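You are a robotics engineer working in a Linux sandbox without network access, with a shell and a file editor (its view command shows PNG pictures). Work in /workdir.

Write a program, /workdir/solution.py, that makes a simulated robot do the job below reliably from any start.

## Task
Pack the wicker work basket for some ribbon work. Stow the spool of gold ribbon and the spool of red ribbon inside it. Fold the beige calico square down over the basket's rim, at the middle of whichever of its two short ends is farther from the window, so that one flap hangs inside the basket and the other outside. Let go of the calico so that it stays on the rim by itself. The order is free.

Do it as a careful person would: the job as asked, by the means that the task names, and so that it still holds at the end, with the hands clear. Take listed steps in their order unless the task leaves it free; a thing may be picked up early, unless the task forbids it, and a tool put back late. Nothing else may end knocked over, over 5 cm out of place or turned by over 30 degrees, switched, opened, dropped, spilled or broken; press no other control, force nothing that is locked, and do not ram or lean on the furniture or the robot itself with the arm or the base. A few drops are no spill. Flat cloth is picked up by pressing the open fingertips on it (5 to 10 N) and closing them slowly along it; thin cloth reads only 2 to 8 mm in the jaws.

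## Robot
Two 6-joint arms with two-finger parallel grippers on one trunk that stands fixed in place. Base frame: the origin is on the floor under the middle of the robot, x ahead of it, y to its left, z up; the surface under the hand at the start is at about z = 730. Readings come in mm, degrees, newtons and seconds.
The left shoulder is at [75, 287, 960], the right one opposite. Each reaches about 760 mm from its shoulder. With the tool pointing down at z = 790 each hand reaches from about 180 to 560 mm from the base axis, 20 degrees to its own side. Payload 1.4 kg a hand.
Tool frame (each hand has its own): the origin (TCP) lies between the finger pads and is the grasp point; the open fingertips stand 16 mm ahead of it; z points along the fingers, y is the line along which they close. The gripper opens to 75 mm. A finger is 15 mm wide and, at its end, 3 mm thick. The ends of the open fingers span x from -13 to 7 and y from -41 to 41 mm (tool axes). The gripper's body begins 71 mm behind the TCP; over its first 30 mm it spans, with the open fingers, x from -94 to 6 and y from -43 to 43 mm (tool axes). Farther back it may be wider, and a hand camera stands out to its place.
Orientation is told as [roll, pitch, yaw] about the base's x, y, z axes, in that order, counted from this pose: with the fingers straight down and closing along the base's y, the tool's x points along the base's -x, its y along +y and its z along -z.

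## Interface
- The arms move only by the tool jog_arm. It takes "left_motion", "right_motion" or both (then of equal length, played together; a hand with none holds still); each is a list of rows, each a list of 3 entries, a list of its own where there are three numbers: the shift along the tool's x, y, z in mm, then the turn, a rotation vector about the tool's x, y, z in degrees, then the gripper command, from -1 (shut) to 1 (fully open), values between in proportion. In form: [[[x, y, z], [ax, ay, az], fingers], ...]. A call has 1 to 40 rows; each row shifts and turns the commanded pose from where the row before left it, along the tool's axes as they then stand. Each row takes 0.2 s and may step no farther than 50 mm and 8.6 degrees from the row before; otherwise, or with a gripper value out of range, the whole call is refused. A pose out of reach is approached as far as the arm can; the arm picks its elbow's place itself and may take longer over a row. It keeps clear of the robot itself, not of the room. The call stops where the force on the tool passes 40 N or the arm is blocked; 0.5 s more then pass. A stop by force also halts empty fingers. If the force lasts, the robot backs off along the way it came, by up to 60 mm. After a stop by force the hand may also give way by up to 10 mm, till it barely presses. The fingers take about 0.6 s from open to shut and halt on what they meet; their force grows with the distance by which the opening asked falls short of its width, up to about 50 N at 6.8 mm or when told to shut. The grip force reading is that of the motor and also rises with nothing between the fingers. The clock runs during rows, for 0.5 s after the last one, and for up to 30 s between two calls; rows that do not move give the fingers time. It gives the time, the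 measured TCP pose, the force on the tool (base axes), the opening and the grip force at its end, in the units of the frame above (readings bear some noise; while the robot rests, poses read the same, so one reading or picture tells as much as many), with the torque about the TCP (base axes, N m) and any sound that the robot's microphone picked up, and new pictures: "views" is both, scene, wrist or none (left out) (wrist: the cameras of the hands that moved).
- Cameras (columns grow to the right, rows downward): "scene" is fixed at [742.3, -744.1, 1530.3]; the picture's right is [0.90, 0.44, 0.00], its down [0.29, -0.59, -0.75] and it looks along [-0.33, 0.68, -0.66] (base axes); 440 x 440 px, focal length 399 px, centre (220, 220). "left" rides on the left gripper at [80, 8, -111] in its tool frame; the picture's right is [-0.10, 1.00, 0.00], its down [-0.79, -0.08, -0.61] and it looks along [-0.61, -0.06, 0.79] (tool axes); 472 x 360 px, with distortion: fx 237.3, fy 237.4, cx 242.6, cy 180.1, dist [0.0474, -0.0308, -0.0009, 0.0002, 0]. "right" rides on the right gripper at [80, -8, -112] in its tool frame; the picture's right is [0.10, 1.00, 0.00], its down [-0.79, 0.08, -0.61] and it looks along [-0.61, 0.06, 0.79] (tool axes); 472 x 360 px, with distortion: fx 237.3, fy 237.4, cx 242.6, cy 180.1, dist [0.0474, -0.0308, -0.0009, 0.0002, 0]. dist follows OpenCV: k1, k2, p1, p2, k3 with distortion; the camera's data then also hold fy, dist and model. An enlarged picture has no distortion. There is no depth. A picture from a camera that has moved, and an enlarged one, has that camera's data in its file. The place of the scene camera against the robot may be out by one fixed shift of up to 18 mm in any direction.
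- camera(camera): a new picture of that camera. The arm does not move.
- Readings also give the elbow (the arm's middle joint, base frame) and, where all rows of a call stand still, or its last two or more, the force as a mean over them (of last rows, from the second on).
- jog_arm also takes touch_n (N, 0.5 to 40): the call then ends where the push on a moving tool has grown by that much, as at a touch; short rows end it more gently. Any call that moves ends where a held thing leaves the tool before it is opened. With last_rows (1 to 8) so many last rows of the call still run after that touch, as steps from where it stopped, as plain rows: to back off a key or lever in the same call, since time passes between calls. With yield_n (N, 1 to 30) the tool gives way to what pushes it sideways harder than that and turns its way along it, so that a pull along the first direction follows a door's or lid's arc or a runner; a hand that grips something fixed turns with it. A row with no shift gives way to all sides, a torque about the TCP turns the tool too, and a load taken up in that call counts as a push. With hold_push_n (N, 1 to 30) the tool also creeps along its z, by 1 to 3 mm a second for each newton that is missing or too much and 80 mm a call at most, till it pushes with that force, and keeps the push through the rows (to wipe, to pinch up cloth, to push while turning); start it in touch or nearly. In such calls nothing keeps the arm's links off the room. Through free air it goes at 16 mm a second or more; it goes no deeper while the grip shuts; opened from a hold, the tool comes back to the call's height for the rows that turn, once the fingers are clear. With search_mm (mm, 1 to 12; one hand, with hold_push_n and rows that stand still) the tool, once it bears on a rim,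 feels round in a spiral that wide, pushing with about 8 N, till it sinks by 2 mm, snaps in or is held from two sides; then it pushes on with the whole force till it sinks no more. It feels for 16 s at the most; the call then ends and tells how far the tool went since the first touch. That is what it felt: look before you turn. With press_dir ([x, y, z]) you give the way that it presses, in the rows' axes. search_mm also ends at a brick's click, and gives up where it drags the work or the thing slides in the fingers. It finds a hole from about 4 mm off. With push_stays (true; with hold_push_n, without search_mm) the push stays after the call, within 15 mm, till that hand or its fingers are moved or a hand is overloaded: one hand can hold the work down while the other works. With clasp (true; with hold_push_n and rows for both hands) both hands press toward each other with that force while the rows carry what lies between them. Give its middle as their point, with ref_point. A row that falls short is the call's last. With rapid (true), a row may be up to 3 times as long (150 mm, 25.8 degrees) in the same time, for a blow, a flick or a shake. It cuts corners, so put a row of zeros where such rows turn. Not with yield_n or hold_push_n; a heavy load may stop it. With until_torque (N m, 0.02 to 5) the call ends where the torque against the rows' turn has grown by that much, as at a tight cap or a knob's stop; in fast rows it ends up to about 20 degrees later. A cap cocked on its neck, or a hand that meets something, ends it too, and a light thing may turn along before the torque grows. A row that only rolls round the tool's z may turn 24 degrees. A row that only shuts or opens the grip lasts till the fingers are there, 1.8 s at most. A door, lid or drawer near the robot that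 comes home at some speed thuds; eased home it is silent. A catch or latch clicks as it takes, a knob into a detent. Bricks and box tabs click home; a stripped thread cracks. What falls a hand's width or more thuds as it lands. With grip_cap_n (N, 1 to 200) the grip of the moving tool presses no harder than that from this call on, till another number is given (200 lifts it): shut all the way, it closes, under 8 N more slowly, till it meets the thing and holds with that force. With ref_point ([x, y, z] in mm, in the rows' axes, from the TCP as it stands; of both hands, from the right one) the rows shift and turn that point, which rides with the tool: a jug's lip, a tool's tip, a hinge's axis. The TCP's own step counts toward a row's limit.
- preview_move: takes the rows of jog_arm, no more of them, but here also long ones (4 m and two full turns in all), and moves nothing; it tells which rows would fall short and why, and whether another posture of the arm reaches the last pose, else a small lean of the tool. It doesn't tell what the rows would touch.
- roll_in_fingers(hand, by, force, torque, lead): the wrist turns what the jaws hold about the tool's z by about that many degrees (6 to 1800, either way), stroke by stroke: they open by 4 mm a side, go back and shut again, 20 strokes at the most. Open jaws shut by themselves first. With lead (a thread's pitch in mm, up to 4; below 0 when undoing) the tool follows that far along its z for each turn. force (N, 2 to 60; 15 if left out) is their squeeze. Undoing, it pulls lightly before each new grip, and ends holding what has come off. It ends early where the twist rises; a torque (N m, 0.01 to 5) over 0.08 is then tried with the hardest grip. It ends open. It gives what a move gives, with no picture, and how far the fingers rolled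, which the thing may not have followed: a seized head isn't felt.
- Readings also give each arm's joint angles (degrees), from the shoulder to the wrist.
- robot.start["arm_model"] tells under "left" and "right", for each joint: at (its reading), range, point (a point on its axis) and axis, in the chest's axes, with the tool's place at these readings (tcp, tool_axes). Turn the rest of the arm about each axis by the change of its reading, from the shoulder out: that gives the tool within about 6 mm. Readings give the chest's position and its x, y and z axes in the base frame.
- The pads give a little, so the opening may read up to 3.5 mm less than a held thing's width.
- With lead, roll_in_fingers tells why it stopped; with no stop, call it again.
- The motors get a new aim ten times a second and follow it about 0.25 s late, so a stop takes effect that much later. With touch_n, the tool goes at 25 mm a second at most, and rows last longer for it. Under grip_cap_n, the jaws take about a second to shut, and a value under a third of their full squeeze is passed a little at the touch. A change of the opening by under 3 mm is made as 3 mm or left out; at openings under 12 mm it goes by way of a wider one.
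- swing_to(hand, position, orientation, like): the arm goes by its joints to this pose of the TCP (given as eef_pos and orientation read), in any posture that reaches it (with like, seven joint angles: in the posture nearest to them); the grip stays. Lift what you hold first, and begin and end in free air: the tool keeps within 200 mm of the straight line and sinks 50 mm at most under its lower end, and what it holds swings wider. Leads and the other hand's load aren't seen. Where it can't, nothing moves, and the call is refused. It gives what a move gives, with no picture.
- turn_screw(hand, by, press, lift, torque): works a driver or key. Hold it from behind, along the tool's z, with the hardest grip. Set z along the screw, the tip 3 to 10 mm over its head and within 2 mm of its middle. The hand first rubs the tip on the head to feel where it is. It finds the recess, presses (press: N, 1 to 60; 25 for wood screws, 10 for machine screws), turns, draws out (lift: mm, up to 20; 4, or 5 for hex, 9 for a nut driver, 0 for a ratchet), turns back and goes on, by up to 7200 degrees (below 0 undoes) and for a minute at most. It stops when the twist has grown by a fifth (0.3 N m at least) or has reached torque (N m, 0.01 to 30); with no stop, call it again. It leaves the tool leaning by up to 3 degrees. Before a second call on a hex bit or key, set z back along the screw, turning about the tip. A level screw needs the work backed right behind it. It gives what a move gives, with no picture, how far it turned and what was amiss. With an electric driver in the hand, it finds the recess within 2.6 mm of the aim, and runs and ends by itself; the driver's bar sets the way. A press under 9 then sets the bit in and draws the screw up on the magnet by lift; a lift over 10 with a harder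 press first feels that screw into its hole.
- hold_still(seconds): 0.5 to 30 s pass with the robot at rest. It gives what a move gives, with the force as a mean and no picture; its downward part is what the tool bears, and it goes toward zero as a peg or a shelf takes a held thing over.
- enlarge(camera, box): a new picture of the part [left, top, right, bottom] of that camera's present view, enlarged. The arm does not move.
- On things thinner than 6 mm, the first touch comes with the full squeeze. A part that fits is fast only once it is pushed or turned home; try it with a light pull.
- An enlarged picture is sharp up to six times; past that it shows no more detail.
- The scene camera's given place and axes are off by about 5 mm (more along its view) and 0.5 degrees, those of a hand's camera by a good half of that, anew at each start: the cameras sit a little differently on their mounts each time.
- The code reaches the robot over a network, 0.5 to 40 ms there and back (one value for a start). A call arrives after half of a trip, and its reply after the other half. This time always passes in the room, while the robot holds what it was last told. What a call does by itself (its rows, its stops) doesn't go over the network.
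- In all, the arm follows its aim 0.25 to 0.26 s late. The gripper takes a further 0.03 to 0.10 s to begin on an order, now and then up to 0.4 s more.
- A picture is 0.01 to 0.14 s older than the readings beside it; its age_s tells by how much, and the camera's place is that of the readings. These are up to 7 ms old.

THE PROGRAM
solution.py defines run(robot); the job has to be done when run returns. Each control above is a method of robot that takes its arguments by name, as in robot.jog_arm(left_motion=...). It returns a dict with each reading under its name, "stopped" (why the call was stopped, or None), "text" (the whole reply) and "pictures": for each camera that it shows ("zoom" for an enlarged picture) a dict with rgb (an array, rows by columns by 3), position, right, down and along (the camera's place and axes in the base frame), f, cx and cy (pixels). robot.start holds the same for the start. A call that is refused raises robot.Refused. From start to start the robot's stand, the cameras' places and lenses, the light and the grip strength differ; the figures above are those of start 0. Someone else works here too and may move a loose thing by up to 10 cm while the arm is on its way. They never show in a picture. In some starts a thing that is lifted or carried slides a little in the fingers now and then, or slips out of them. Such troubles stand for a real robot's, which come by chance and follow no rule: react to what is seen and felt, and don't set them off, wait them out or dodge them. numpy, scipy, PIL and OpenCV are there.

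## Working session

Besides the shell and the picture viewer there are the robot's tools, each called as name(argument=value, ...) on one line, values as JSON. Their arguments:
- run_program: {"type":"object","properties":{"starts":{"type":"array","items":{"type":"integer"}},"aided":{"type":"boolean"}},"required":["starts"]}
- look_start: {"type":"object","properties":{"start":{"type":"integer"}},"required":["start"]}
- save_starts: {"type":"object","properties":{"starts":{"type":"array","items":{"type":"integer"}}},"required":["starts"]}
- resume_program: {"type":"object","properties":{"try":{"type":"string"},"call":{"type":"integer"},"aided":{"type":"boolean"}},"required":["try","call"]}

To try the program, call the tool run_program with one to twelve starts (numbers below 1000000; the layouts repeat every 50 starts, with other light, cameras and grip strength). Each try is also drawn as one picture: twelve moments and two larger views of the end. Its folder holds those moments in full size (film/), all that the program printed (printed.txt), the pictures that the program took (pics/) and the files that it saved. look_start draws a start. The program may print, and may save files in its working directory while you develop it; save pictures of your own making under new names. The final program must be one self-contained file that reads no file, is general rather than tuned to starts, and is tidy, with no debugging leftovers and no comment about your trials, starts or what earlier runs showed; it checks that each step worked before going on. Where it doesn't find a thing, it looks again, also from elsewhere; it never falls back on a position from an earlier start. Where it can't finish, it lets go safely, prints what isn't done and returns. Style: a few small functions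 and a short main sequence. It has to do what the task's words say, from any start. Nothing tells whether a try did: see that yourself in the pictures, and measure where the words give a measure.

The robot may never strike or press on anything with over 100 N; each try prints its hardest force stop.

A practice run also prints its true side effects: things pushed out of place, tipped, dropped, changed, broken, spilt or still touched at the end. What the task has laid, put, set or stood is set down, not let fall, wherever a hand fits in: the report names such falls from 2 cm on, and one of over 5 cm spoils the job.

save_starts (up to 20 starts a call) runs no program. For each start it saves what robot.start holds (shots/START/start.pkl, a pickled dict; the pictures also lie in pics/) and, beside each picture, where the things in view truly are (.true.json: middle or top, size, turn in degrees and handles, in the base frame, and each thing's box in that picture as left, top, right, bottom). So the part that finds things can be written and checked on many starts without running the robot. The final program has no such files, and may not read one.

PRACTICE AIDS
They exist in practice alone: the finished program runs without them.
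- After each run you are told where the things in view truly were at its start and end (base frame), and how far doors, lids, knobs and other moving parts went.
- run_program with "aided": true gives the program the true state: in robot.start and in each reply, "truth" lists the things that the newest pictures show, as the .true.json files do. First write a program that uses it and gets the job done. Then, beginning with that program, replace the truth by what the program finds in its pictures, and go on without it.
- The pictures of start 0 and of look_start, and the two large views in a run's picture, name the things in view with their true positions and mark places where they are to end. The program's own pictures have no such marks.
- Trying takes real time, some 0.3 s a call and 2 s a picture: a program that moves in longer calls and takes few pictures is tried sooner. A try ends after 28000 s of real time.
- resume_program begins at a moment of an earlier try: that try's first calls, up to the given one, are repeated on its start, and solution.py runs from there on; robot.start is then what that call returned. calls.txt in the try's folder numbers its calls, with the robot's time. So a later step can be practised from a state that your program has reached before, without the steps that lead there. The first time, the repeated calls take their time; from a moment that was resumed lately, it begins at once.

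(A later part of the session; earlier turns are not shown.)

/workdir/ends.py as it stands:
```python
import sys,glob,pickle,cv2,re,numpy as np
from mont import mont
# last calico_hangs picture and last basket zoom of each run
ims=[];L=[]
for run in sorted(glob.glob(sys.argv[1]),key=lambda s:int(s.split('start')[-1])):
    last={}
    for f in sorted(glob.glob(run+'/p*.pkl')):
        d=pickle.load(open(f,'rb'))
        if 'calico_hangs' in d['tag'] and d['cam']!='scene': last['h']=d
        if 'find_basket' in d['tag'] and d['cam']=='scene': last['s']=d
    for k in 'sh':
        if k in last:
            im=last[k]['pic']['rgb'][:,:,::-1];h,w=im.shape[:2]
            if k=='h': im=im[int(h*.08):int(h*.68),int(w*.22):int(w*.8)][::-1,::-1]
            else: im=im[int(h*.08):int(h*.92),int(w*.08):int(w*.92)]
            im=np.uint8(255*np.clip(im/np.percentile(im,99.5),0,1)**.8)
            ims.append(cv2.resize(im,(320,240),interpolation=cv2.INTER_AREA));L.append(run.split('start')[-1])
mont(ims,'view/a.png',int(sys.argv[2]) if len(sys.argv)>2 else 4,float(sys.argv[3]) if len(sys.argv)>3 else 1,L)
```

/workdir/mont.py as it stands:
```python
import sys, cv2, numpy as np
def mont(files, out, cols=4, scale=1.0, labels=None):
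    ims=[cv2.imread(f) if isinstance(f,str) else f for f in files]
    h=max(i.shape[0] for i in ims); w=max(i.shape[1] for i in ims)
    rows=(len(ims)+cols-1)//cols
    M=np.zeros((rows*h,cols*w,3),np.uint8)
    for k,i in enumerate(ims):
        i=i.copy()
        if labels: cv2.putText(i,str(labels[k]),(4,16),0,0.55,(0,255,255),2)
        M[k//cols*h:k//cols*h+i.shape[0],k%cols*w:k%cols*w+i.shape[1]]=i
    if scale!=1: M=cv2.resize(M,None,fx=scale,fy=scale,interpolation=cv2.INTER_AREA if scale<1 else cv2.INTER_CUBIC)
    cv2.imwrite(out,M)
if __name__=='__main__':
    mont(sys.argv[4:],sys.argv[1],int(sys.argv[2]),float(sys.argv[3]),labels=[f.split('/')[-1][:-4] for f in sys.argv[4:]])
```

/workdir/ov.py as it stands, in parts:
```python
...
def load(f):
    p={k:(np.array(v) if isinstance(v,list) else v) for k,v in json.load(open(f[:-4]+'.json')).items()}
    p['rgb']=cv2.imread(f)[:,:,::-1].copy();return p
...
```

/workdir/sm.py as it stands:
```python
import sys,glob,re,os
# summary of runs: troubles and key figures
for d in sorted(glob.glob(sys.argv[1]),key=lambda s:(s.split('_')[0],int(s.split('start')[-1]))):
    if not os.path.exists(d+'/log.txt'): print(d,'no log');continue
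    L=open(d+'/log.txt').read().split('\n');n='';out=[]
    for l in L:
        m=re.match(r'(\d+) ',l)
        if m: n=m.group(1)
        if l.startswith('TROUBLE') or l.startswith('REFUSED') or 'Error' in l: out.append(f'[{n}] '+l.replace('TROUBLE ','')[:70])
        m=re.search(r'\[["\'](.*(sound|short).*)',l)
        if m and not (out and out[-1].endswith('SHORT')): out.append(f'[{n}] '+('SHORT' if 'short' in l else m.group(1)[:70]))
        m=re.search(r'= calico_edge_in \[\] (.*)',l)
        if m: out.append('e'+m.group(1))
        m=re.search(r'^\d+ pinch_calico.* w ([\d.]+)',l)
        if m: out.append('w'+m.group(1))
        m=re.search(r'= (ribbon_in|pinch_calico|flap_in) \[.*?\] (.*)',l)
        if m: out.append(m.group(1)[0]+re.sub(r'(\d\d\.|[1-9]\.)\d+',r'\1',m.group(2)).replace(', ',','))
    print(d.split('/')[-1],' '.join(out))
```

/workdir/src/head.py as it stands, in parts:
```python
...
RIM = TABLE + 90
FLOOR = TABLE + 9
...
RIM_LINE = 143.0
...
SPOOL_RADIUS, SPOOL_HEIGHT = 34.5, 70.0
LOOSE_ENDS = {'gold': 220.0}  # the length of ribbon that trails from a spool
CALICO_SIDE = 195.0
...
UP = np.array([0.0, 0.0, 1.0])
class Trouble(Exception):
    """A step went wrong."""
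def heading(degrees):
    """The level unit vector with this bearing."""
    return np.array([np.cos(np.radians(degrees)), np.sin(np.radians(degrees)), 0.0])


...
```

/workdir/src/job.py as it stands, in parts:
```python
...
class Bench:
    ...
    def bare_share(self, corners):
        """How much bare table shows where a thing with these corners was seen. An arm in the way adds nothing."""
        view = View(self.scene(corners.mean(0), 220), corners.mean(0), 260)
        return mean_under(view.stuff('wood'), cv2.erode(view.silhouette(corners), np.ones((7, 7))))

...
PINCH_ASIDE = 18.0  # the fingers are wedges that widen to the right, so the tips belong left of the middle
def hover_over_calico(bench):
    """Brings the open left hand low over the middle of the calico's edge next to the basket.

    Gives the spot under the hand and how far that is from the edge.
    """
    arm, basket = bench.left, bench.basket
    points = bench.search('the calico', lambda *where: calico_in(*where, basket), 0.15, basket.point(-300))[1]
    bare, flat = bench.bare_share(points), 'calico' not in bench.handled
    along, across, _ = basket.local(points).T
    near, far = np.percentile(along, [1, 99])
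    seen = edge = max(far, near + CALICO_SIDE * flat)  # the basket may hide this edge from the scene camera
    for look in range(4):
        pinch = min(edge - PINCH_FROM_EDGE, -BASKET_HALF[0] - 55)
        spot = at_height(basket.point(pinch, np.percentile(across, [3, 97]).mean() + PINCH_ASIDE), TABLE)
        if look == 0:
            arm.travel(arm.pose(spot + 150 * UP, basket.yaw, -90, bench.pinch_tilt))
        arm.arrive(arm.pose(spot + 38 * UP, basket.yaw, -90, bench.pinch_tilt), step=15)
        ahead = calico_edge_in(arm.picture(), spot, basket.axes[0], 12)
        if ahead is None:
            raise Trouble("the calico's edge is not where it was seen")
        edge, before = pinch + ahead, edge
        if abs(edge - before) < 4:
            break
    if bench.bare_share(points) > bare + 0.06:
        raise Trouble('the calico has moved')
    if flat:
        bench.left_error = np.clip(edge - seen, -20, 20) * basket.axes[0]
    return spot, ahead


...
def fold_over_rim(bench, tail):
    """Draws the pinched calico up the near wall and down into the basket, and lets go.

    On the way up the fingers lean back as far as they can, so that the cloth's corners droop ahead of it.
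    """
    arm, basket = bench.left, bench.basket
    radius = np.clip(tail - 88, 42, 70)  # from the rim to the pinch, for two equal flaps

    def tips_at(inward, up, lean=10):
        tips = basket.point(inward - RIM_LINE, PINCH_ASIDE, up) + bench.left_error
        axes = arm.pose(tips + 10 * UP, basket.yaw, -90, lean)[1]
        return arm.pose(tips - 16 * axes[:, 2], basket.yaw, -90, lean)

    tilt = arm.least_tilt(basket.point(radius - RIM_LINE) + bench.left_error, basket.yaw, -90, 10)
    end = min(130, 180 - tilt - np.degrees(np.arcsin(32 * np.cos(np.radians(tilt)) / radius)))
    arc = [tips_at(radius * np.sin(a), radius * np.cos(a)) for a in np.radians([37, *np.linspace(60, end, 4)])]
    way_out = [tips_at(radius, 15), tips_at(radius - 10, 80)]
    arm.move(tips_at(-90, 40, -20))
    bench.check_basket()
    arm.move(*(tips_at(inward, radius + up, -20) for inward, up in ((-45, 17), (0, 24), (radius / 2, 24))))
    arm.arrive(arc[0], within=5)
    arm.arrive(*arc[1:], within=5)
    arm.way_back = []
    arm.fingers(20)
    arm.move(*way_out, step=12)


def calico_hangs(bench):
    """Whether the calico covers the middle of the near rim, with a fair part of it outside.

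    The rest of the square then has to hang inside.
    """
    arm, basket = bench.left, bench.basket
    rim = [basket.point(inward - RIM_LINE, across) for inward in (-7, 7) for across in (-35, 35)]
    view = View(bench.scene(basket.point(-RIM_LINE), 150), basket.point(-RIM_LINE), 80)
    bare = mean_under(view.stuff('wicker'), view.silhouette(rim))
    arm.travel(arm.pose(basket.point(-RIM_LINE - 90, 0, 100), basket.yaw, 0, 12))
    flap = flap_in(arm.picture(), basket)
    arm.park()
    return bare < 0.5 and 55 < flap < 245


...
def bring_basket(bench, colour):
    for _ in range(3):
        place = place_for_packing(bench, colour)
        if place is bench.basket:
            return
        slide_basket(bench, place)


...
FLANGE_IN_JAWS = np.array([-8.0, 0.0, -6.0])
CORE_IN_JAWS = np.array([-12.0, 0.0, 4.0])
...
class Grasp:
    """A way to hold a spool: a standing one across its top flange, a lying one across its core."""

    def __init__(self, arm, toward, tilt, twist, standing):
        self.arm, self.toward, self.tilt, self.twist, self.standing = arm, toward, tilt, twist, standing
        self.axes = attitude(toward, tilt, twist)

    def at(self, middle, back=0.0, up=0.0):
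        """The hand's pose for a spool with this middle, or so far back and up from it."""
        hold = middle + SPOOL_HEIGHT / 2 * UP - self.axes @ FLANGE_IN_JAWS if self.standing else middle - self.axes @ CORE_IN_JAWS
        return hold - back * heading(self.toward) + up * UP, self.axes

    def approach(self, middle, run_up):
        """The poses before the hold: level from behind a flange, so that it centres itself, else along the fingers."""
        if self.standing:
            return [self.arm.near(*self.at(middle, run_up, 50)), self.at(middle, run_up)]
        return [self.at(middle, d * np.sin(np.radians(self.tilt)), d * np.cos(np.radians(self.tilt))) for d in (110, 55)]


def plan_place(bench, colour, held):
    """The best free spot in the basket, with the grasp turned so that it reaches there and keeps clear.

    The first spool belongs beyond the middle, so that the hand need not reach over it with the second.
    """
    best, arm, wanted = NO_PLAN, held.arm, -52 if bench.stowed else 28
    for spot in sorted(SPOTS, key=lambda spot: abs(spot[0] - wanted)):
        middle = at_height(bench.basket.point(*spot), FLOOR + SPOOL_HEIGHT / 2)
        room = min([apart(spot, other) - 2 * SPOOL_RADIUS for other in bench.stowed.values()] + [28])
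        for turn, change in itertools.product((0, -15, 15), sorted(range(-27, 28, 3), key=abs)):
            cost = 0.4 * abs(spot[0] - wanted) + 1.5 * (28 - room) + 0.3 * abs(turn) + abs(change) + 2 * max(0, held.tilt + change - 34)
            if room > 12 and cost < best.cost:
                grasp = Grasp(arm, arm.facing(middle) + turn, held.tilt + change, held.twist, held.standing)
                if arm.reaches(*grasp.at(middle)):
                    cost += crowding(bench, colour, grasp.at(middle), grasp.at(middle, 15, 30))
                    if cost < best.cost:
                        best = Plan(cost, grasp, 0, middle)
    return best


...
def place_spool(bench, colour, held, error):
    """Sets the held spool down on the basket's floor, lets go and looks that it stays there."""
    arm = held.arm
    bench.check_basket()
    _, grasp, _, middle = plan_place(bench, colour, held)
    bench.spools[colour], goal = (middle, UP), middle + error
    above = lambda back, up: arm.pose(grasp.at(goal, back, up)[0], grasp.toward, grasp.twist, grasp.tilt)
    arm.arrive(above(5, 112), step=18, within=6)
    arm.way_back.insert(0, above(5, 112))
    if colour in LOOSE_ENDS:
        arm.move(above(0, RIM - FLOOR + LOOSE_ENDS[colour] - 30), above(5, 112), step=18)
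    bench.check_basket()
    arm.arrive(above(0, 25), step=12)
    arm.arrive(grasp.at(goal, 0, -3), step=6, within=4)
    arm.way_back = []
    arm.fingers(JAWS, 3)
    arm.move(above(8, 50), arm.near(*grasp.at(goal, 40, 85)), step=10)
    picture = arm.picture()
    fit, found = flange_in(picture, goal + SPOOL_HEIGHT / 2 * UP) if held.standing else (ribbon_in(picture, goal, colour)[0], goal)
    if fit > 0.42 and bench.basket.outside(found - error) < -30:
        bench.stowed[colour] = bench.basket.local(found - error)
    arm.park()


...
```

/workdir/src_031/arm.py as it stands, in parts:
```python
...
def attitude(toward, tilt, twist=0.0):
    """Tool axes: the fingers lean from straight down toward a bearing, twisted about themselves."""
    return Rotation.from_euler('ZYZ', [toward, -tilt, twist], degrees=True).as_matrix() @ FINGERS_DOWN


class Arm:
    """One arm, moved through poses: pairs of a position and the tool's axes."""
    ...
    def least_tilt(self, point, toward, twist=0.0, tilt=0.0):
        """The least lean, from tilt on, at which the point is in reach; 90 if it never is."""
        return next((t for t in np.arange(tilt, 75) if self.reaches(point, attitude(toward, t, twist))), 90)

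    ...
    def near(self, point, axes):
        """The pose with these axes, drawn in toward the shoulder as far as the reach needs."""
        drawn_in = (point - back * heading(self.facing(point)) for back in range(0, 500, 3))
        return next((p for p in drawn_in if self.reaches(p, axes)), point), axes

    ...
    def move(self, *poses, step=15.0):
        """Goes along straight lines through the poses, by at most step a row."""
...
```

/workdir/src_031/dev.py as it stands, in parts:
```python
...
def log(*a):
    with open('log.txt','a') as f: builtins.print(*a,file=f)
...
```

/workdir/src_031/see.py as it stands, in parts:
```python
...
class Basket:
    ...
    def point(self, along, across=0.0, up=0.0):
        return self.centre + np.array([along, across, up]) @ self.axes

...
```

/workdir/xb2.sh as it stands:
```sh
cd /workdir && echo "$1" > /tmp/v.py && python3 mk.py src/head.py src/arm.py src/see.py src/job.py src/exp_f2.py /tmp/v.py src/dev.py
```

```bash
cd /workdir && sed -n '84,215p' runs/032_start50/log.txt | grep -v " pic \|park\|basket_in" | cut -c1-190
```

```text
56 move<travel<calico_hangs<g l t 74.8 n 15 [468.9, 55.0, 918.9] [-0.1, -15.4, 1.0] F [-9.1, 5.9, -3.1] w 75.0 0.0 q [31, 44, 0, 55, 66, 98, 31]  
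      = flap_in [] 52.0
      = calico_hangs [] False
      = calico_in [] [0.007, [497.1, 226.5, 730.0], (68, 3)]
      = calico_in [] [0.005, [496.5, 222.1, 730.0], (50, 3)]
61 move<travel<overview<search l t 82.0 n 14 [280.4, 137.3, 1016.9] [-0.4, -23.1, -36.7] F [-1.2, 1.2, -3.1] w 75.0 0.1 q [36, -10, 0, 106, 61, 89, 0]  
      = calico_in [] [0.041, [423.3, -242.8, 730.0], (392, 3)]
63 move<travel<overview<search l t 83.7 n 5 [303.1, -55.4, 1026.1] [0.5, -26.5, -55.1] F [-5.4, 7.7, -4.7] w 75.0 0.0 q [55, 21, 0, 69, 62, 90, 0]  
      = calico_in [] [0.148, [556.1, -80.3, 730.0], (1403, 3)]
66 move<travel<overview<search r t 91.5 n 15 [294.6, -61.2, 1017.2] [0.6, -24.3, 45.4] F [-2.4, -2.9, -3.8] w 75.0 0.1 q [45, 1, 0, 95, 58, 89, 0]  
      = calico_in [] [0.01, [651.2, 230.1, 730.0], (99, 3)]
68 move<travel<overview<search r t 92.8 n 3 [379.6, -12.0, 1024.7] [-0.4, -39.8, 42.3] F [0.3, 1.7, 0.7] w 75.0 0.0 q [42, 8, 0, 91, 40, 90, 0]  
      = calico_in [] [0.003, [653.2, 234.1, 730.0], (25, 3)]
      = calico_in [] [0.008, [497.3, 227.5, 730.0], (74, 3)]
      = calico_in [] [0.005, [497.3, 223.5, 730.0], (45, 3)]
73 move<travel<overview<search l t 100.1 n 14 [419.5, 83.8, 1017.3] [-0.1, -15.5, -31.3] F [-0.9, 0.5, -1.0] w 75.0 0.1 q [31, 31, 0, 55, 78, 89, 0]  
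      = calico_in [] [0.008, [621.8, 157.6, 730.0], (73, 3)]
75 move<travel<overview<search l t 101.7 n 4 [469.9, 197.1, 1021.9] [-0.1, -16.0, -13.8] F [-0.1, -0.5, 0.8] w 75.0 0.0 q [14, 32, 0, 53, 79, 90, 0]  
      = calico_in [] [0.006, [589.5, -70.6, 730.0], (54, 3)]
78 move<travel<overview<search r t 108.1 n 14 [422.4, -85.6, 1020.7] [0.4, -15.6, 31.0] F [-1.4, -1.7, -1.9] w 75.0 0.0 q [30, 31, 0, 53, 79, 89, 0]  
      = calico_in [] [0.021, [624.5, 250.2, 730.0], (201, 3)]
80 move<travel<overview<search r t 109.5 n 4 [369.6, 3.7, 1014.2] [0.0, -38.1, 44.4] F [3.5, 2.1, 2.2] w 75.0 0.1 q [44, 10, 0, 90, 40, 90, 0]  
      = calico_in [] [0.006, [601.2, 177.5, 730.0], (54, 3)]
TROUBLE the calico is not to be seen
86 move<travel<calico_hangs<g l t 117.3 n 15 [465.4, 52.1, 923.1] [-0.2, -15.5, 0.4] F [-10.9, 6.6, -3.1] w 75.0 0.1 q [31, 44, 0, 55, 67, 97, 30]  
      = flap_in [] 52.0
      = calico_hangs [] False
      = calico_in [] [0.008, [497.2, 226.3, 730.0], (74, 3)]
      = calico_in [] [0.005, [496.6, 221.9, 730.0], (50, 3)]
91 move<travel<overview<search l t 124.6 n 14 [283.4, 139.4, 1014.4] [-0.5, -22.5, -36.2] F [-2.0, 3.1, -4.3] w 75.0 0.1 q [35, -10, 0, 106, 61, 89, 0]  
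      = calico_in [] [0.038, [425.3, -244.3, 730.0], (357, 3)]
93 move<travel<overview<search l t 126.3 n 5 [302.3, -58.2, 1026.6] [0.5, -26.9, -55.4] F [-4.5, 7.5, -5.0] w 75.0 0.1 q [56, 21, 0, 69, 62, 90, 0]  
      = calico_in [] [0.156, [559.0, -83.2, 730.0], (1484, 3)]
      = bare 0.779
97 move<travel<hover_over_calico<pinch_calico l t 135.1 n 20 [496.6, -68.1, 882.6] [43.6, -0.7, -89.1] F [-6.1, 9.9, -0.9] w 75.0 0.2 q [52, 55, 0, 57, 36, 123, -46]  
98 move<arrive<hover_over_calico<pinch_calico l t 137.2 n 8 [500.7, -65.8, 770.3] [39.3, 1.1, -89.3] F [-6.0, 7.4, 2.0] w 75.0 0.0 q [50, 68, 0, 56, 28, 120, -46]  
99 move<arrive<hover_over_calico<pinch_calico l t 138.0 n 1 [501.6, -68.3, 769.6] [39.2, 0.2, -89.5] F [-1.5, 0.7, 2.0] w 75.0 0.0 q [50, 68, 0, 56, 27, 119, -45]  
      = calico_edge_in [] 66
101 move<arrive<hover_over_calico<pinch_calico l t 138.8 n 1 [501.6, -68.2, 769.4] [39.1, 0.1, -89.3] F [-1.2, 0.9, 2.7] w 75.0 0.1 q [50, 68, 0, 56, 27, 119, -45]  
      = calico_edge_in [] 66
      = bare 0.772
104 move<pinch_calico<g<hang_calico l t 140.0 n 3 [500.8, -68.5, 768.9] [39.6, 0.3, -89.1] F [-4.9, 6.2, 8.5] w 74.7 0.1 q [51, 68, 0, 56, 27, 120, -45]  
105 fingers<pinch_calico<g<hang_calico l t 142.0 n 7 [500.9, -69.0, 768.7] [39.8, 0.9, -89.1] F [-8.1, 7.5, 9.7] w 75.0 0.1 q [51, 69, 0, 55, 28, 120, -45]  
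106 pinch_calico<g<hang_calico<attempt l t 145.7 n 23 [512.4, -80.2, 752.1] [40.5, -1.5, -89.1] F [0.0, -1.4, 0.4] w 20.1 0.1 q [50, 74, 0, 50, 26, 119, -45] stopped in row 16 (left hand): t
TROUBLE stopped in row 16 (left hand): the force on the tool passed its limit at 40 N (the readings are from after the stop); the commanded pose is now the measured one
107 fingers<withdraw<attempt l t 147.0 n 2 [527.5, -80.4, 770.2] [43.9, -2.6, -88.3] F [2.6, -1.0, 1.7] w 74.1 0.1 q [50, 73, 0, 49, 24, 121, -46]  
113 move<travel<calico_hangs<g l t 157.9 n 15 [468.7, 50.9, 926.9] [-0.8, -16.0, 0.8] F [-4.8, 3.5, -1.5] w 74.4 0.0 q [31, 44, 0, 54, 67, 97, 31]  
      = flap_in [] 52.0
      = calico_hangs [] False
      = calico_in [] [0.007, [497.0, 225.2, 730.0], (62, 3)]
      = calico_in [] [0.004, [497.0, 222.2, 730.0], (40, 3)]
118 move<travel<overview<search l t 165.2 n 14 [281.1, 137.1, 1015.5] [-0.4, -23.1, -36.6] F [-2.3, 1.8, -4.1] w 74.4 0.1 q [36, -10, 0, 106, 61, 89, 0]  
      = calico_in [] [0.036, [425.1, -243.8, 730.0], (343, 3)]
120 move<travel<overview<search l t 166.9 n 5 [303.2, -52.8, 1023.1] [0.6, -26.4, -55.3] F [-4.6, 7.0, -5.0] w 74.4 0.0 q [55, 21, 0, 71, 61, 90, 0]  
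      = calico_in [] [0.155, [558.7, -82.5, 730.0], (1475, 3)]
      = bare 0.792
124 move<travel<hover_over_calico<pinch_calico l t 175.7 n 20 [497.6, -66.6, 881.1] [44.6, -0.4, -88.7] F [-6.7, 9.4, -1.0] w 74.4 0.0 q [52, 55, 0, 58, 34, 124, -46]  
125 move<arrive<hover_over_calico<pinch_calico l t 177.8 n 8 [500.8, -66.3, 770.9] [39.5, 1.2, -89.3] F [-4.5, 4.6, 1.7] w 74.4 0.0 q [51, 68, 0, 56, 28, 120, -46]  
126 move<arrive<hover_over_calico<pinch_calico l t 178.7 n 1 [503.7, -69.7, 769.2] [39.0, -0.6, -88.7] F [-8.5, 11.2, 4.5] w 74.4 0.1 q [50, 69, 0, 55, 28, 119, -45]  
      = calico_edge_in [] 65
128 move<arrive<hover_over_calico<pinch_calico l t 179.5 n 1 [502.9, -70.7, 769.5] [39.1, -0.6, -88.8] F [-3.1, 3.2, 2.0] w 74.4 0.1 q [50, 69, 0, 55, 28, 119, -45]  
      = calico_edge_in [] 64
      = bare 0.785
131 move<pinch_calico<g<hang_calico l t 180.7 n 3 [502.0, -70.5, 769.1] [41.3, 0.7, -88.5] F [-6.6, 6.8, 8.3] w 74.4 0.2 q [51, 69, 0, 56, 27, 122, -45]  
132 fingers<pinch_calico<g<hang_calico l t 182.7 n 7 [502.3, -71.3, 769.1] [41.3, 1.4, -88.9] F [-6.1, 3.7, 9.6] w 74.4 0.1 q [51, 70, 0, 55, 27, 122, -45]  
133 pinch_calico<g<hang_calico<attempt l t 187.8 n 23 [518.5, -79.4, 743.1] [41.6, -0.1, -89.4] F [-9.9, 7.9, 7.7] w 0.0 38.4 q [50, 76, 0, 47, 26, 121, -47]  
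      = calico_edge_in [] -30
135 move<pinch_calico<g<hang_calico l t 189.2 n 4 [520.6, -65.7, 758.6] [39.5, 1.3, -88.7] F [6.9, -7.8, -3.2] w 0.0 38.7 q [49, 74, 0, 48, 31, 120, -47]  
TROUBLE the pinch took no cloth
136 fingers<withdraw<attempt l t 190.6 n 2 [525.6, -65.7, 770.1] [40.7, 0.9, -88.3] F [-0.3, 0.8, -0.5] w 75.0 0.1 q [49, 73, 0, 47, 31, 120, -47]  
```

View /workdir/runs/032_start50/film.png

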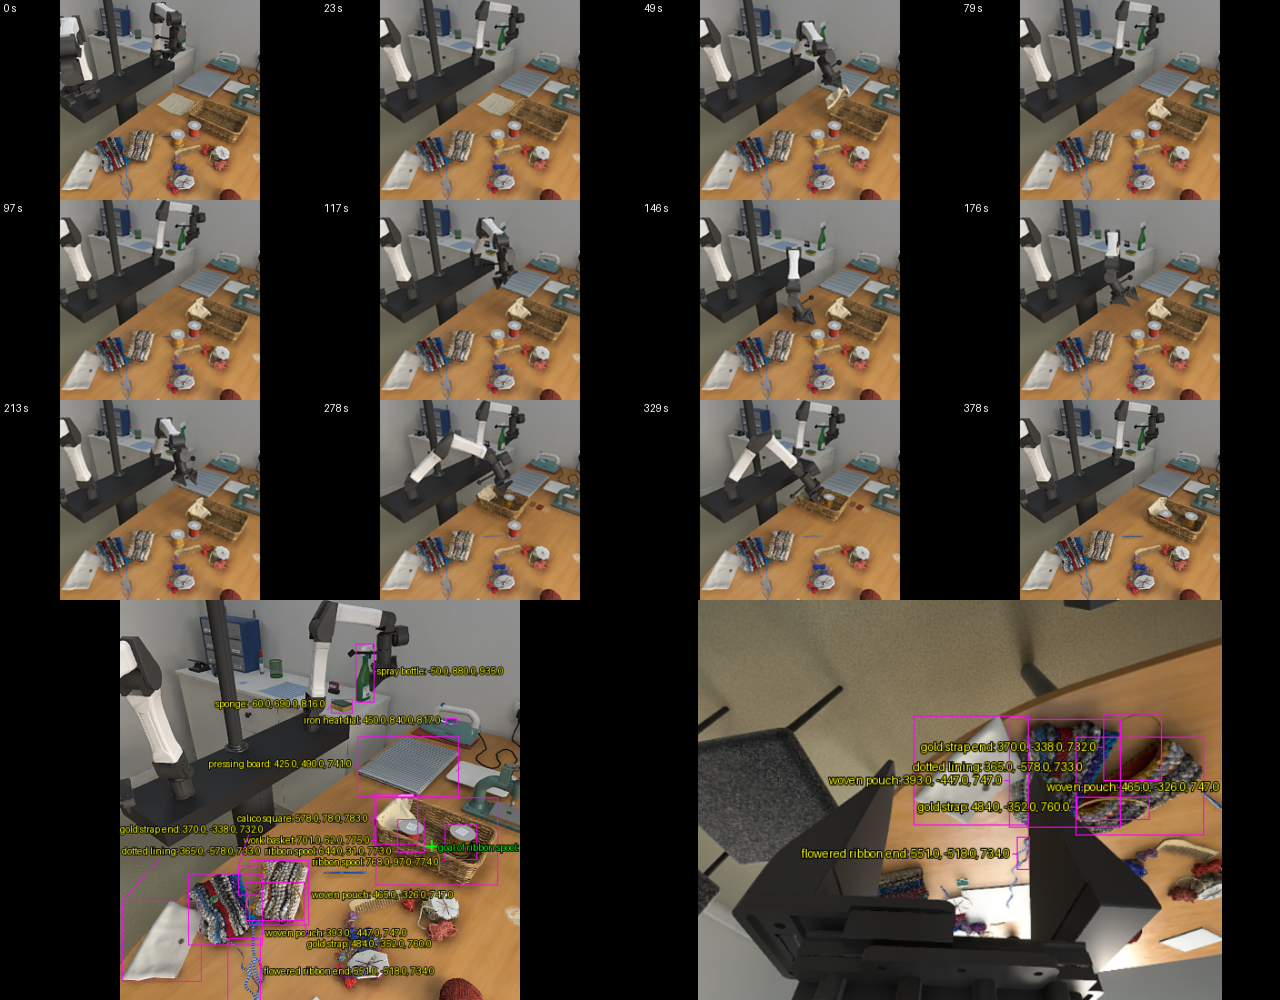

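```bash
cd /workdir && python3 - <<'EOF'
s=open('src/job.py').read()
def rep(a,b):
    global s
    assert s.count(a)==1,(s.count(a),a)
    s=s.replace(a,b)
rep("""    bare, flat = bench.bare_share(points), 'calico' not in bench.handled
""","""    bare, flat = bench.bare_share(points), 'calico' not in bench.handled
    if bare > 0.5:
        raise Trouble('the table is bare where the calico seemed to lie')
""")
rep("np.clip(tail - 88, 42, 70)","np.clip(tail - 93, 42, 67)")
rep("tips = basket.point(inward - RIM_LINE, PINCH_ASIDE, up)","tips = basket.point(inward - RIM_LINE, PINCH_ASIDE / 3, up)")
rep("""    arm.move(*(tips_at(inward, radius + up, -20) for inward, up in ((-45, 17), (0, 24), (radius / 2, 24))))
""","""    arm.move(tips_at(-45, radius + 21, -20), tips_at(-5, radius + 28, -20))
    arm.move(tips_at(radius / 2, radius + 25, -20))
""")
rep("""    return bare < 0.5 and 55 < flap < 245
""","""    if bare < 0.5 and flap < 40:
        raise Trouble('too little of it hangs outside')
    return bare < 0.5 and flap < 245
""")
rep('''    """A way to hold a spool: a standing one across its top flange, a lying one across its core."""

    def __init__(self, arm, toward, tilt, twist, standing):
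        self.arm, self.toward, self.tilt, self.twist, self.standing = arm, toward, tilt, twist, standing
        self.axes = attitude(toward, tilt, twist)

    def at(self, middle, back=0.0, up=0.0):
        """The hand's pose for a spool with this middle, or so far back and up from it."""
        hold = middle + SPOOL_HEIGHT / 2 * UP - self.axes @ FLANGE_IN_JAWS if self.standing else middle - self.axes @ CORE_IN_JAWS
        return hold - back * heading(self.toward) + up * UP, self.axes
''','''    """A way to hold a spool: a standing one across its top flange, a lying one across its core.

    A standing spool that the hand has tipped since it took it lands on its edge and rocks back from there.
    """

    def __init__(self, arm, toward, tilt, twist, standing, tipped=0.0):
        self.arm, self.toward, self.tilt, self.twist, self.standing = arm, toward, tilt, twist, standing
        self.axes = attitude(toward, tilt, twist)
        top = (SPOOL_HEIGHT / 2 + min(8, 0.5 * abs(tipped))) * UP - 1.3 * tipped * heading(toward)
        self.hold = top - self.axes @ FLANGE_IN_JAWS if standing else -self.axes @ CORE_IN_JAWS

    def at(self, middle, back=0.0, up=0.0):
        """The hand's pose for a spool with this middle, or so far back and up from it."""
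        return middle + self.hold - back * heading(self.toward) + up * UP, self.axes
''')
rep("held.tilt + change, held.twist, held.standing)","held.tilt + change, held.twist, held.standing, change)")
rep("RIM - FLOOR + LOOSE_ENDS[colour] - 30","RIM - FLOOR + LOOSE_ENDS[colour] + 30")
open('src/job.py','w').write(s)
s=open('src/arm.py').read()
rep("""        for _ in range(3):
            if np.linalg.norm(self.pos - poses[-1][0]) > within:
                self.move(poses[-1], step=8)
        return np.linalg.norm(self.pos - poses[-1][0])
""","""        left = [np.linalg.norm(self.pos - poses[-1][0])]
        while left[-1] > within and len(left) < 4:
            self.move(poses[-1], step=8)
            left.append(np.linalg.norm(self.pos - poses[-1][0]))
            if left[-1] > max(12, 0.8 * left[-2]):
                break  # something is in the way
        return left[-1]
""")
open('src/arm.py','w').write(s)
EOF
cat > src/exp_tail.py <<'EOF'

_mv=Arm.move
def _mv2(self,*poses,step=15.0):
    import sys
    if sys._getframe(1).f_code.co_name=='place_spool' and step==18 and len(poses)==2:
        for p in poses:
            _mv(self,p,step=step)
            self.robot.enlarge(camera='scene',box=[180,130,440,390])
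    else: _mv(self,*poses,step=step)
Arm.move=_mv2
EOF
python3 mk.py src/head.py src/arm.py src/see.py src/job.py src/dev.py src/exp_tail.py && echo ok
```

```text
ok
```

run_program(starts=[50,54,56,57], aided=true)

```text
start 50: the program ran to its end; ended at 277 s after 190 calls; force stops 0; side effects: none; picture: runs/033_start50/film.png
truly, at the start (base frame, mm): ribbon spool middle [606.0, -193.0, 765.0], turned 32.0 degrees; work basket middle [705.0, 60.0, 775.0], turned 0.0 degrees; ribbon spool middle [640.0, -85.0, 765.0], turned -90.0 degrees; calico square middle [410.0, 101.0, 731.0], its own corners [[304.0, 201.0, 731.0], [306.0, 7.0, 732.0], [503.0, 8.0, 733.0], [501.0, 201.0, 732.0]], 100% lying open; woven pouch middle [393.0, -447.0, 747.0]; dotted lining middle [365.0, -578.0, 733.0], its own corners [[267.0, -512.0, 733.0], [368.0, -690.0, 734.0], [453.0, -621.0, 736.0], [373.0, -489.0, 746.0]], 100% lying open; gold strap end middle [370.0, -338.0, 732.0]; gold strap middle [484.0, -352.0, 760.0]; woven pouch middle [465.0, -326.0, 748.0]; flowered ribbon end middle [551.0, -518.0, 734.0]; leather tag middle [605.0, 244.0, 731.0], turned -82.0 degrees
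truly, at the end (base frame, mm): ribbon spool middle [789.0, 58.0, 775.0], turned 32.0 degrees; work basket middle [697.0, 59.0, 775.0], turned 0.0 degrees; ribbon spool middle [652.0, 34.0, 773.0], turned -91.0 degrees; calico square middle [555.0, 35.0, 787.0], its own corners [[546.0, 124.0, 737.0], [514.0, -29.0, 733.0], [578.0, -30.0, 808.0], [578.0, 98.0, 738.0]], 21% lying open; dotted lining middle [365.0, -578.0, 733.0], its own corners [[267.0, -512.0, 733.0], [368.0, -690.0, 734.0], [453.0, -621.0, 736.0], [373.0, -489.0, 746.0]], 100% lying open; sponge middle [-60.0, 690.0, 816.0]; woven pouch middle [393.0, -447.0, 747.0]; pressing board middle [425.0, 490.0, 741.0], turned -90.0 degrees; gold strap end middle [370.0, -338.0, 732.0]; spray bottle middle [-50.0, 880.0, 935.0], turned -90.0 degrees; gold strap middle [484.0, -352.0, 760.0]; iron heat dial middle [450.0, 840.0, 817.0], turned to 0.0 degrees (shut 0.0, open 270.0); woven pouch middle [465.0, -326.0, 747.0]; flowered ribbon end middle [551.0, -518.0, 734.0]
truly, parts that move: iron heat dial turns from 0 (shut) to 270 (open) degrees: 0 at the start, 0 to 0 on the way, 0 at the end
done: calico on the rim
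done: gold spool in the basket
done: red spool in the basket
done: basket back in its place

start 54: the program ran to its end; ended at 227 s after 154 calls; force stops 0; side effects: none; picture: runs/033_start54/film.png
truly, at the start (base frame, mm): ribbon spool middle [606.0, -143.0, 765.0], turned 32.0 degrees; work basket middle [705.0, 110.0, 775.0], turned 0.0 degrees; ribbon spool middle [640.0, -35.0, 765.0], turned -90.0 degrees; calico square middle [410.0, 151.0, 731.0], its own corners [[304.0, 251.0, 731.0], [306.0, 57.0, 732.0], [503.0, 58.0, 733.0], [501.0, 251.0, 732.0]], 100% lying open; woven pouch middle [393.0, -397.0, 747.0]; dotted lining middle [365.0, -528.0, 733.0], its own corners [[267.0, -462.0, 733.0], [368.0, -640.0, 734.0], [453.0, -571.0, 736.0], [373.0, -439.0, 746.0]], 100% lying open; gold strap end middle [370.0, -288.0, 732.0]; gold strap middle [484.0, -302.0, 760.0]; woven pouch middle [465.0, -276.0, 748.0]; flowered ribbon end middle [551.0, -468.0, 734.0]; leather tag middle [605.0, 294.0, 731.0], turned -82.0 degrees; flowered ribbon middle [614.0, -483.0, 734.0]
truly, at the end (base frame, mm): ribbon spool middle [737.0, 73.0, 773.0], turned 0.0 degrees; work basket middle [709.0, 102.0, 775.0], turned 0.0 degrees; ribbon spool middle [644.0, 143.0, 773.0], turned -48.0 degrees; calico square middle [570.0, 104.0, 780.0], its own corners [[560.0, 162.0, 731.0], [530.0, 39.0, 731.0], [612.0, 23.0, 751.0], [582.0, 139.0, 744.0]], 28% lying open; dotted lining middle [365.0, -528.0, 733.0], its own corners [[267.0, -462.0, 733.0], [368.0, -640.0, 734.0], [453.0, -571.0, 736.0], [373.0, -439.0, 746.0]], 100% lying open; pressing board middle [425.0, 540.0, 741.0], turned -90.0 degrees; woven pouch middle [393.0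, -397.0, 747.0]; gold strap end middle [370.0, -288.0, 732.0]
done: calico on the rim
done: gold spool in the basket
done: red spool in the basket
done: basket back in its place

start 56: the program ran to its end; ended at 222 s after 155 calls; force stops 0; side effects: none; picture: runs/033_start56/film.png
truly, at the start (base frame, mm): ribbon spool middle [606.0, -193.0, 765.0], turned 32.0 degrees; work basket middle [705.0, 60.0, 775.0], turned 0.0 degrees; ribbon spool middle [640.0, -85.0, 765.0], turned -90.0 degrees; calico square middle [410.0, 101.0, 731.0], its own corners [[304.0, 201.0, 731.0], [306.0, 7.0, 732.0], [503.0, 8.0, 733.0], [501.0, 201.0, 732.0]], 100% lying open; woven pouch middle [393.0, -447.0, 747.0]; dotted lining middle [365.0, -578.0, 733.0], its own corners [[267.0, -512.0, 733.0], [368.0, -690.0, 734.0], [453.0, -621.0, 736.0], [373.0, -489.0, 746.0]], 100% lying open; gold strap end middle [370.0, -338.0, 732.0]; gold strap middle [484.0, -352.0, 760.0]; woven pouch middle [465.0, -326.0, 748.0]; flowered ribbon end middle [551.0, -518.0, 734.0]; leather tag middle [605.0, 244.0, 731.0], turned -82.0 degrees
truly, at the end (base frame, mm): ribbon spool middle [756.0, 35.0, 774.0], turned 12.0 degrees; work basket middle [701.0, 55.0, 775.0], turned -5.0 degrees; ribbon spool middle [635.0, 46.0, 773.0], turned -64.0 degrees; calico square middle [559.0, 75.0, 781.0], its own corners [[567.0, 144.0, 737.0], [502.0, 25.0, 732.0], [568.0, 59.0, 776.0], [607.0, 141.0, 738.0]], 27% lying open; dotted lining middle [365.0, -578.0, 733.0], its own corners [[267.0, -512.0, 733.0], [368.0, -690.0, 734.0], [453.0, -621.0, 736.0], [373.0, -489.0, 746.0]], 100% lying open; woven pouch middle [393.0, -447.0, 747.0]; pressing board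 middle [425.0, 490.0, 741.0], turned -90.0 degrees; gold strap end middle [370.0, -338.0, 732.0]; gold strap middle [484.0, -352.0, 760.0]; woven pouch middle [465.0, -326.0, 747.0]; spray bottle middle [-50.0, 880.0, 935.0], turned -90.0 degrees; iron heat dial middle [450.0, 840.0, 817.0], turned to 0.0 degrees (shut 0.0, open 270.0); flowered ribbon end middle [551.0, -518.0, 734.0]
truly, parts that move: iron heat dial turns from 0 (shut) to 270 (open) degrees: 0 at the start, 0 to 0 on the way, 0 at the end
done: calico on the rim
done: gold spool in the basket
done: red spool in the basket
done: basket back in its place

start 57: the program ran to its end; ended at 226 s after 162 calls; force stops 0; side effects: none; picture: runs/033_start57/film.png
truly, at the start (base frame, mm): ribbon spool middle [556.0, -143.0, 765.0], turned 32.0 degrees; work basket middle [655.0, 110.0, 775.0], turned 0.0 degrees; ribbon spool middle [590.0, -35.0, 765.0], turned -90.0 degrees; calico square middle [360.0, 151.0, 731.0], its own corners [[254.0, 251.0, 731.0], [256.0, 57.0, 732.0], [453.0, 58.0, 733.0], [451.0, 251.0, 732.0]], 100% lying open; woven pouch middle [343.0, -397.0, 747.0]; dotted lining middle [315.0, -528.0, 733.0], its own corners [[217.0, -462.0, 733.0], [318.0, -640.0, 734.0], [403.0, -571.0, 736.0], [323.0, -439.0, 746.0]], 100% lying open; gold strap end middle [320.0, -288.0, 732.0]; gold strap middle [434.0, -302.0, 760.0]; woven pouch middle [415.0, -276.0, 748.0]; flowered ribbon end middle [501.0, -467.0, 734.0]; flowered ribbon middle [564.0, -483.0, 734.0]; crochet hook middle [510.0, -116.0, 732.0], turned -90.0 degrees; gold ribbon middle [477.0, -158.0, 731.0]; leather tag middle [555.0, 294.0, 731.0], turned -82.0 degrees
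truly, at the end (base frame, mm): ribbon spool middle [733.0, 52.0, 774.0], turned 33.0 degrees; work basket middle [657.0, 98.0, 775.0], turned -1.0 degrees; ribbon spool middle [658.0, 121.0, 774.0], turned -52.0 degrees; calico square middle [516.0, 104.0, 782.0], its own corners [[517.0, 205.0, 736.0], [463.0, 38.0, 731.0], [523.0, 91.0, 781.0], [567.0, 168.0, 739.0]], 26% lying open; dotted lining middle [315.0, -528.0, 733.0], its own corners [[217.0, -462.0, 733.0], [318.0, -640.0, 734.0], [403.0, -571.0, 736.0], [323.0, -439.0, 746.0]], 100% lying open; pressing board middle [375.0, 540.0, 741.0], turned -90.0 degrees; woven pouch middle [343.0, -397.0, 747.0]; gold strap end middle [320.0, -288.0, 732.0]; sponge middle [-110.0, 740.0, 816.0]; flowered ribbon end middle [501.0, -467.0, 734.0]; gold strap middle [434.0, -302.0, 760.0]; woven pouch middle [415.0, -276.0, 747.0]
truly, parts that move: eyelet press lever turns from 0 (shut) to 40 (open) degrees: -0 at the start, -0 to -0 on the way, -0 at the end
done: calico on the rim
done: gold spool in the basket
done: red spool in the basket
done: basket back in its place
```

```bash
cd /workdir && python3 sm.py 'runs/033_*'; python3 bal2.py 'runs/033_*'; grep -h "_mv2<place" runs/033_start5[04]/log.txt | grep -v " pic" | cut -c1-210 | head -20; python3 ends.py 'runs/033_*' 4 1.1; cp view/a.png view/b.png; python3 - <<'EOF'
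import glob,re,pickle,cv2
from mont import mont
ims=[];L=[]
for d in sorted(glob.glob('runs/033_*')):
    for m in re.finditer(r'pic (\d+) scene _mv2',open(d+'/log.txt').read()):
        ims.append(cv2.resize(pickle.load(open(f'{d}/p{int(m[1]):03d}.pkl','rb'))['pic']['rgb'][:,:,::-1].copy(),(400,400),interpolation=cv2.INTER_AREA));L.append(d[-2:])
mont(ims,'view/a.png',4,1.0,L)
EOF
```

```text
033_start50 e50 e45 w1.8 e51 p161 f60. r[0.731,-2.] [114] the spool has moved r[0.897,2.] f98.
033_start54 e45 w1.6 e57 p167 f90. r[0.827,-2.] r[0.899,-2.] f96.
033_start56 e46 w1.7 e33 p143 f120. r[0.768,-4.] r[0.906,-2.] f112.
033_start57 e39 e45 w1.8 e48 p158 f110. r[0.812,2.] r[0.885,2.] [151] SHORT f94.
033_start50 704 60 tail 161 r 70 f 60 bal 6 side -5 [(-1, 106, 31), (49, 56, 37), (66, -28, 36)] left 55
033_start54 705 110 tail 167 r 70 f 90 bal 8 side -5 [(-1, 96, 22), (47, 57, 29), (66, -33, 28)] left 71
033_start56 703 59 tail 143 r 55 f 120 bal -1 side 9 [(-2, 74, 26), (39, 42, 32), (53, -19, 31)] left 69
033_start57 655 110 tail 158 r 70 f 110 bal 5 side 11 [(-9, 82, 9), (45, 60, 17), (55, -41, 13)] left 76
91 move<_mv2<place_spool<stow_spool r t 138.4 n 12 [483.6, 58.2, 1112.8] [0.1, -56.1, 39.7] F [-3.6, -3.1, -7.1] w 67.2 13.2 q [40, 28, 0, 54, 41, 90, 0]  
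93 move<_mv2<place_spool<stow_spool r t 141.2 n 11 [482.8, 58.1, 932.3] [-0.2, -31.2, 40.1] F [-4.4, -3.5, -2.4] w 67.2 13.3 q [40, 48, 0, 50, 50, 90, 0]  
102 move<_mv2<place_spool<stow_spool r t 151.5 n 11 [450.9, 28.8, 874.9] [-0.1, -24.3, 39.8] F [4.6, 5.2, -0.3] w 75.0 0.1 q [40, 43, 0, 68, 43, 90, 0]  
148 move<_mv2<place_spool<stow_spool r t 209.9 n 12 [367.7, 32.5, 882.4] [-0.3, -32.8, 32.2] F [3.3, 3.3, -1.7] w 75.0 0.0 q [49, 24, 0, 100, 23, 99, 14]  
84 move<_mv2<place_spool<stow_spool r t 132.0 n 13 [488.4, 91.9, 1095.8] [2.0, -60.3, 55.9] F [3.3, 2.6, -1.6] w 66.8 15.3 q [38, 31, 0, 56, 33, 72, -9]  
86 move<_mv2<place_spool<stow_spool r t 134.7 n 11 [491.3, 93.1, 919.8] [-0.5, -37.7, 57.5] F [1.5, 1.6, 0.5] w 66.8 16.2 q [40, 50, 0, 51, 41, 80, -13]  
95 move<_mv2<place_spool<stow_spool r t 145.0 n 11 [459.6, 57.5, 854.9] [1.2, -29.7, 56.6] F [5.2, 5.3, -0.7] w 74.8 0.1 q [40, 47, 0, 69, 35, 80, -14]  
127 move<_mv2<place_spool<stow_spool r t 185.1 n 11 [397.5, 116.0, 857.5] [0.8, -32.7, 66.1] F [4.6, 5.6, -0.4] w 74.8 0.0 q [49, 44, 0, 74, 30, 80, -14]  
```

View /workdir/view/a.png

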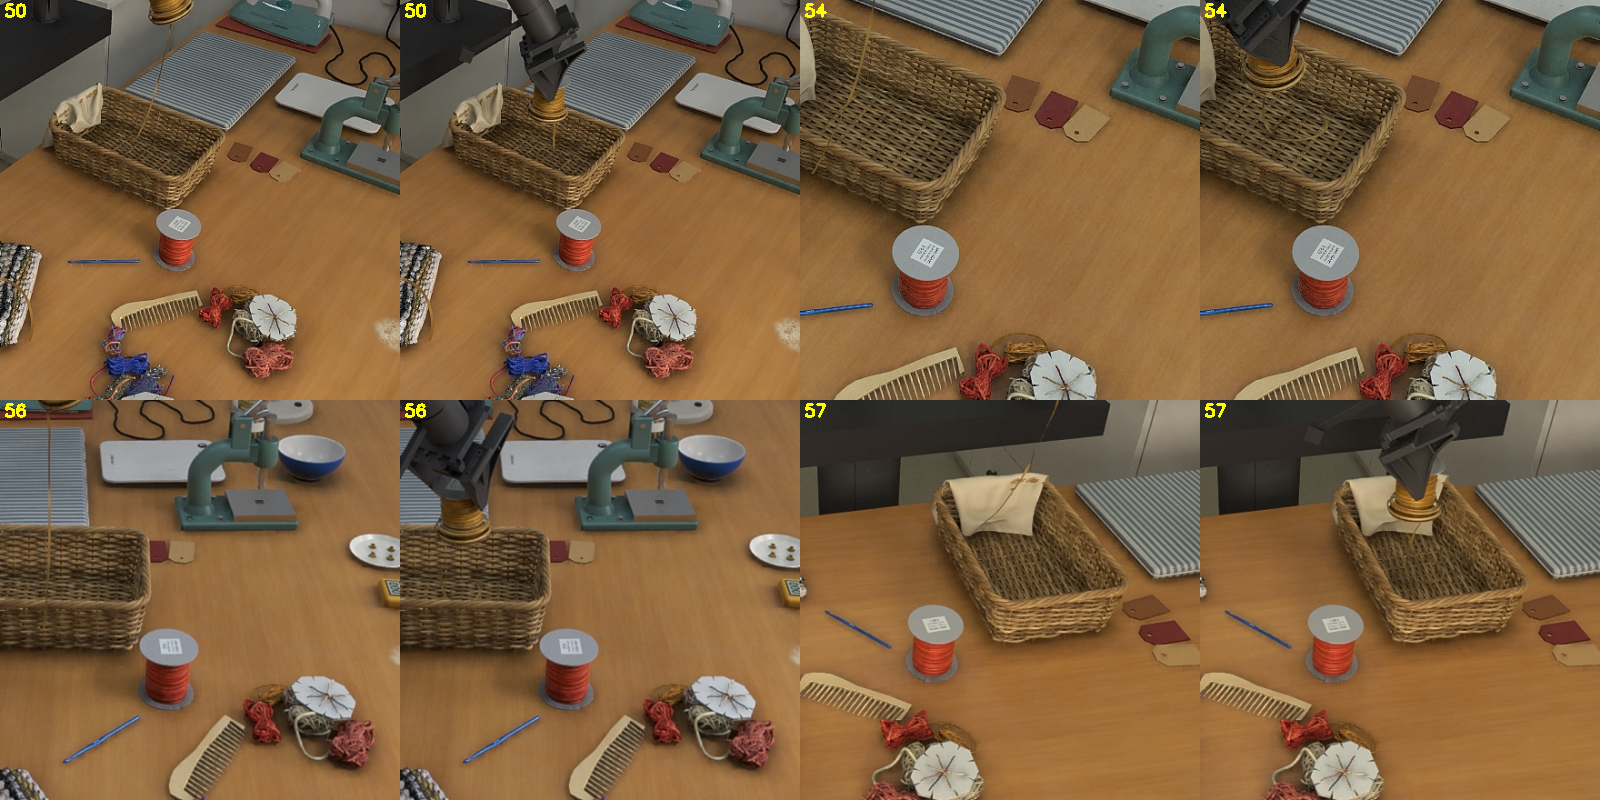

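View /workdir/view/b.png

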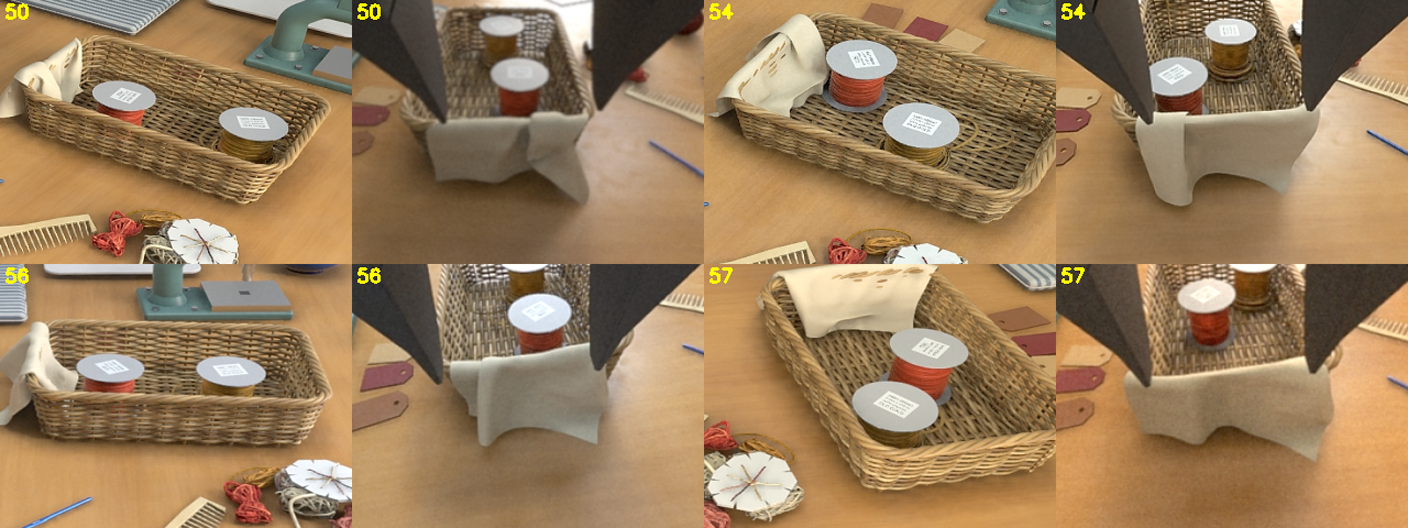

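```bash
cd /workdir && python3 - <<'EOF'
s=open('src/job.py').read()
def rep(a,b):
    global s
    assert s.count(a)==1,(s.count(a),a)
    s=s.replace(a,b)
rep("""    if colour in LOOSE_ENDS:
        arm.move(above(0, RIM - FLOOR + LOOSE_ENDS[colour] + 30), above(5, 112), step=18)
""","""    if colour in LOOSE_ENDS:  # held high over the basket, the spool draws its ribbon in over the rim
        high = grasp.at(goal, 0, RIM - FLOOR + LOOSE_ENDS[colour])[0]
        tilt = min(arm.least_tilt(high, grasp.toward, grasp.twist, grasp.tilt), 62)
        arm.move(arm.near(high, attitude(grasp.toward, tilt, grasp.twist)), above(5, 112), step=18)
""")
open('src/job.py','w').write(s)
s=open('src/head.py').read()
rep("{'gold': 220.0}","{'gold': 265.0}")
open('src/head.py','w').write(s)
EOF
bash b.sh
```

```text
built
```

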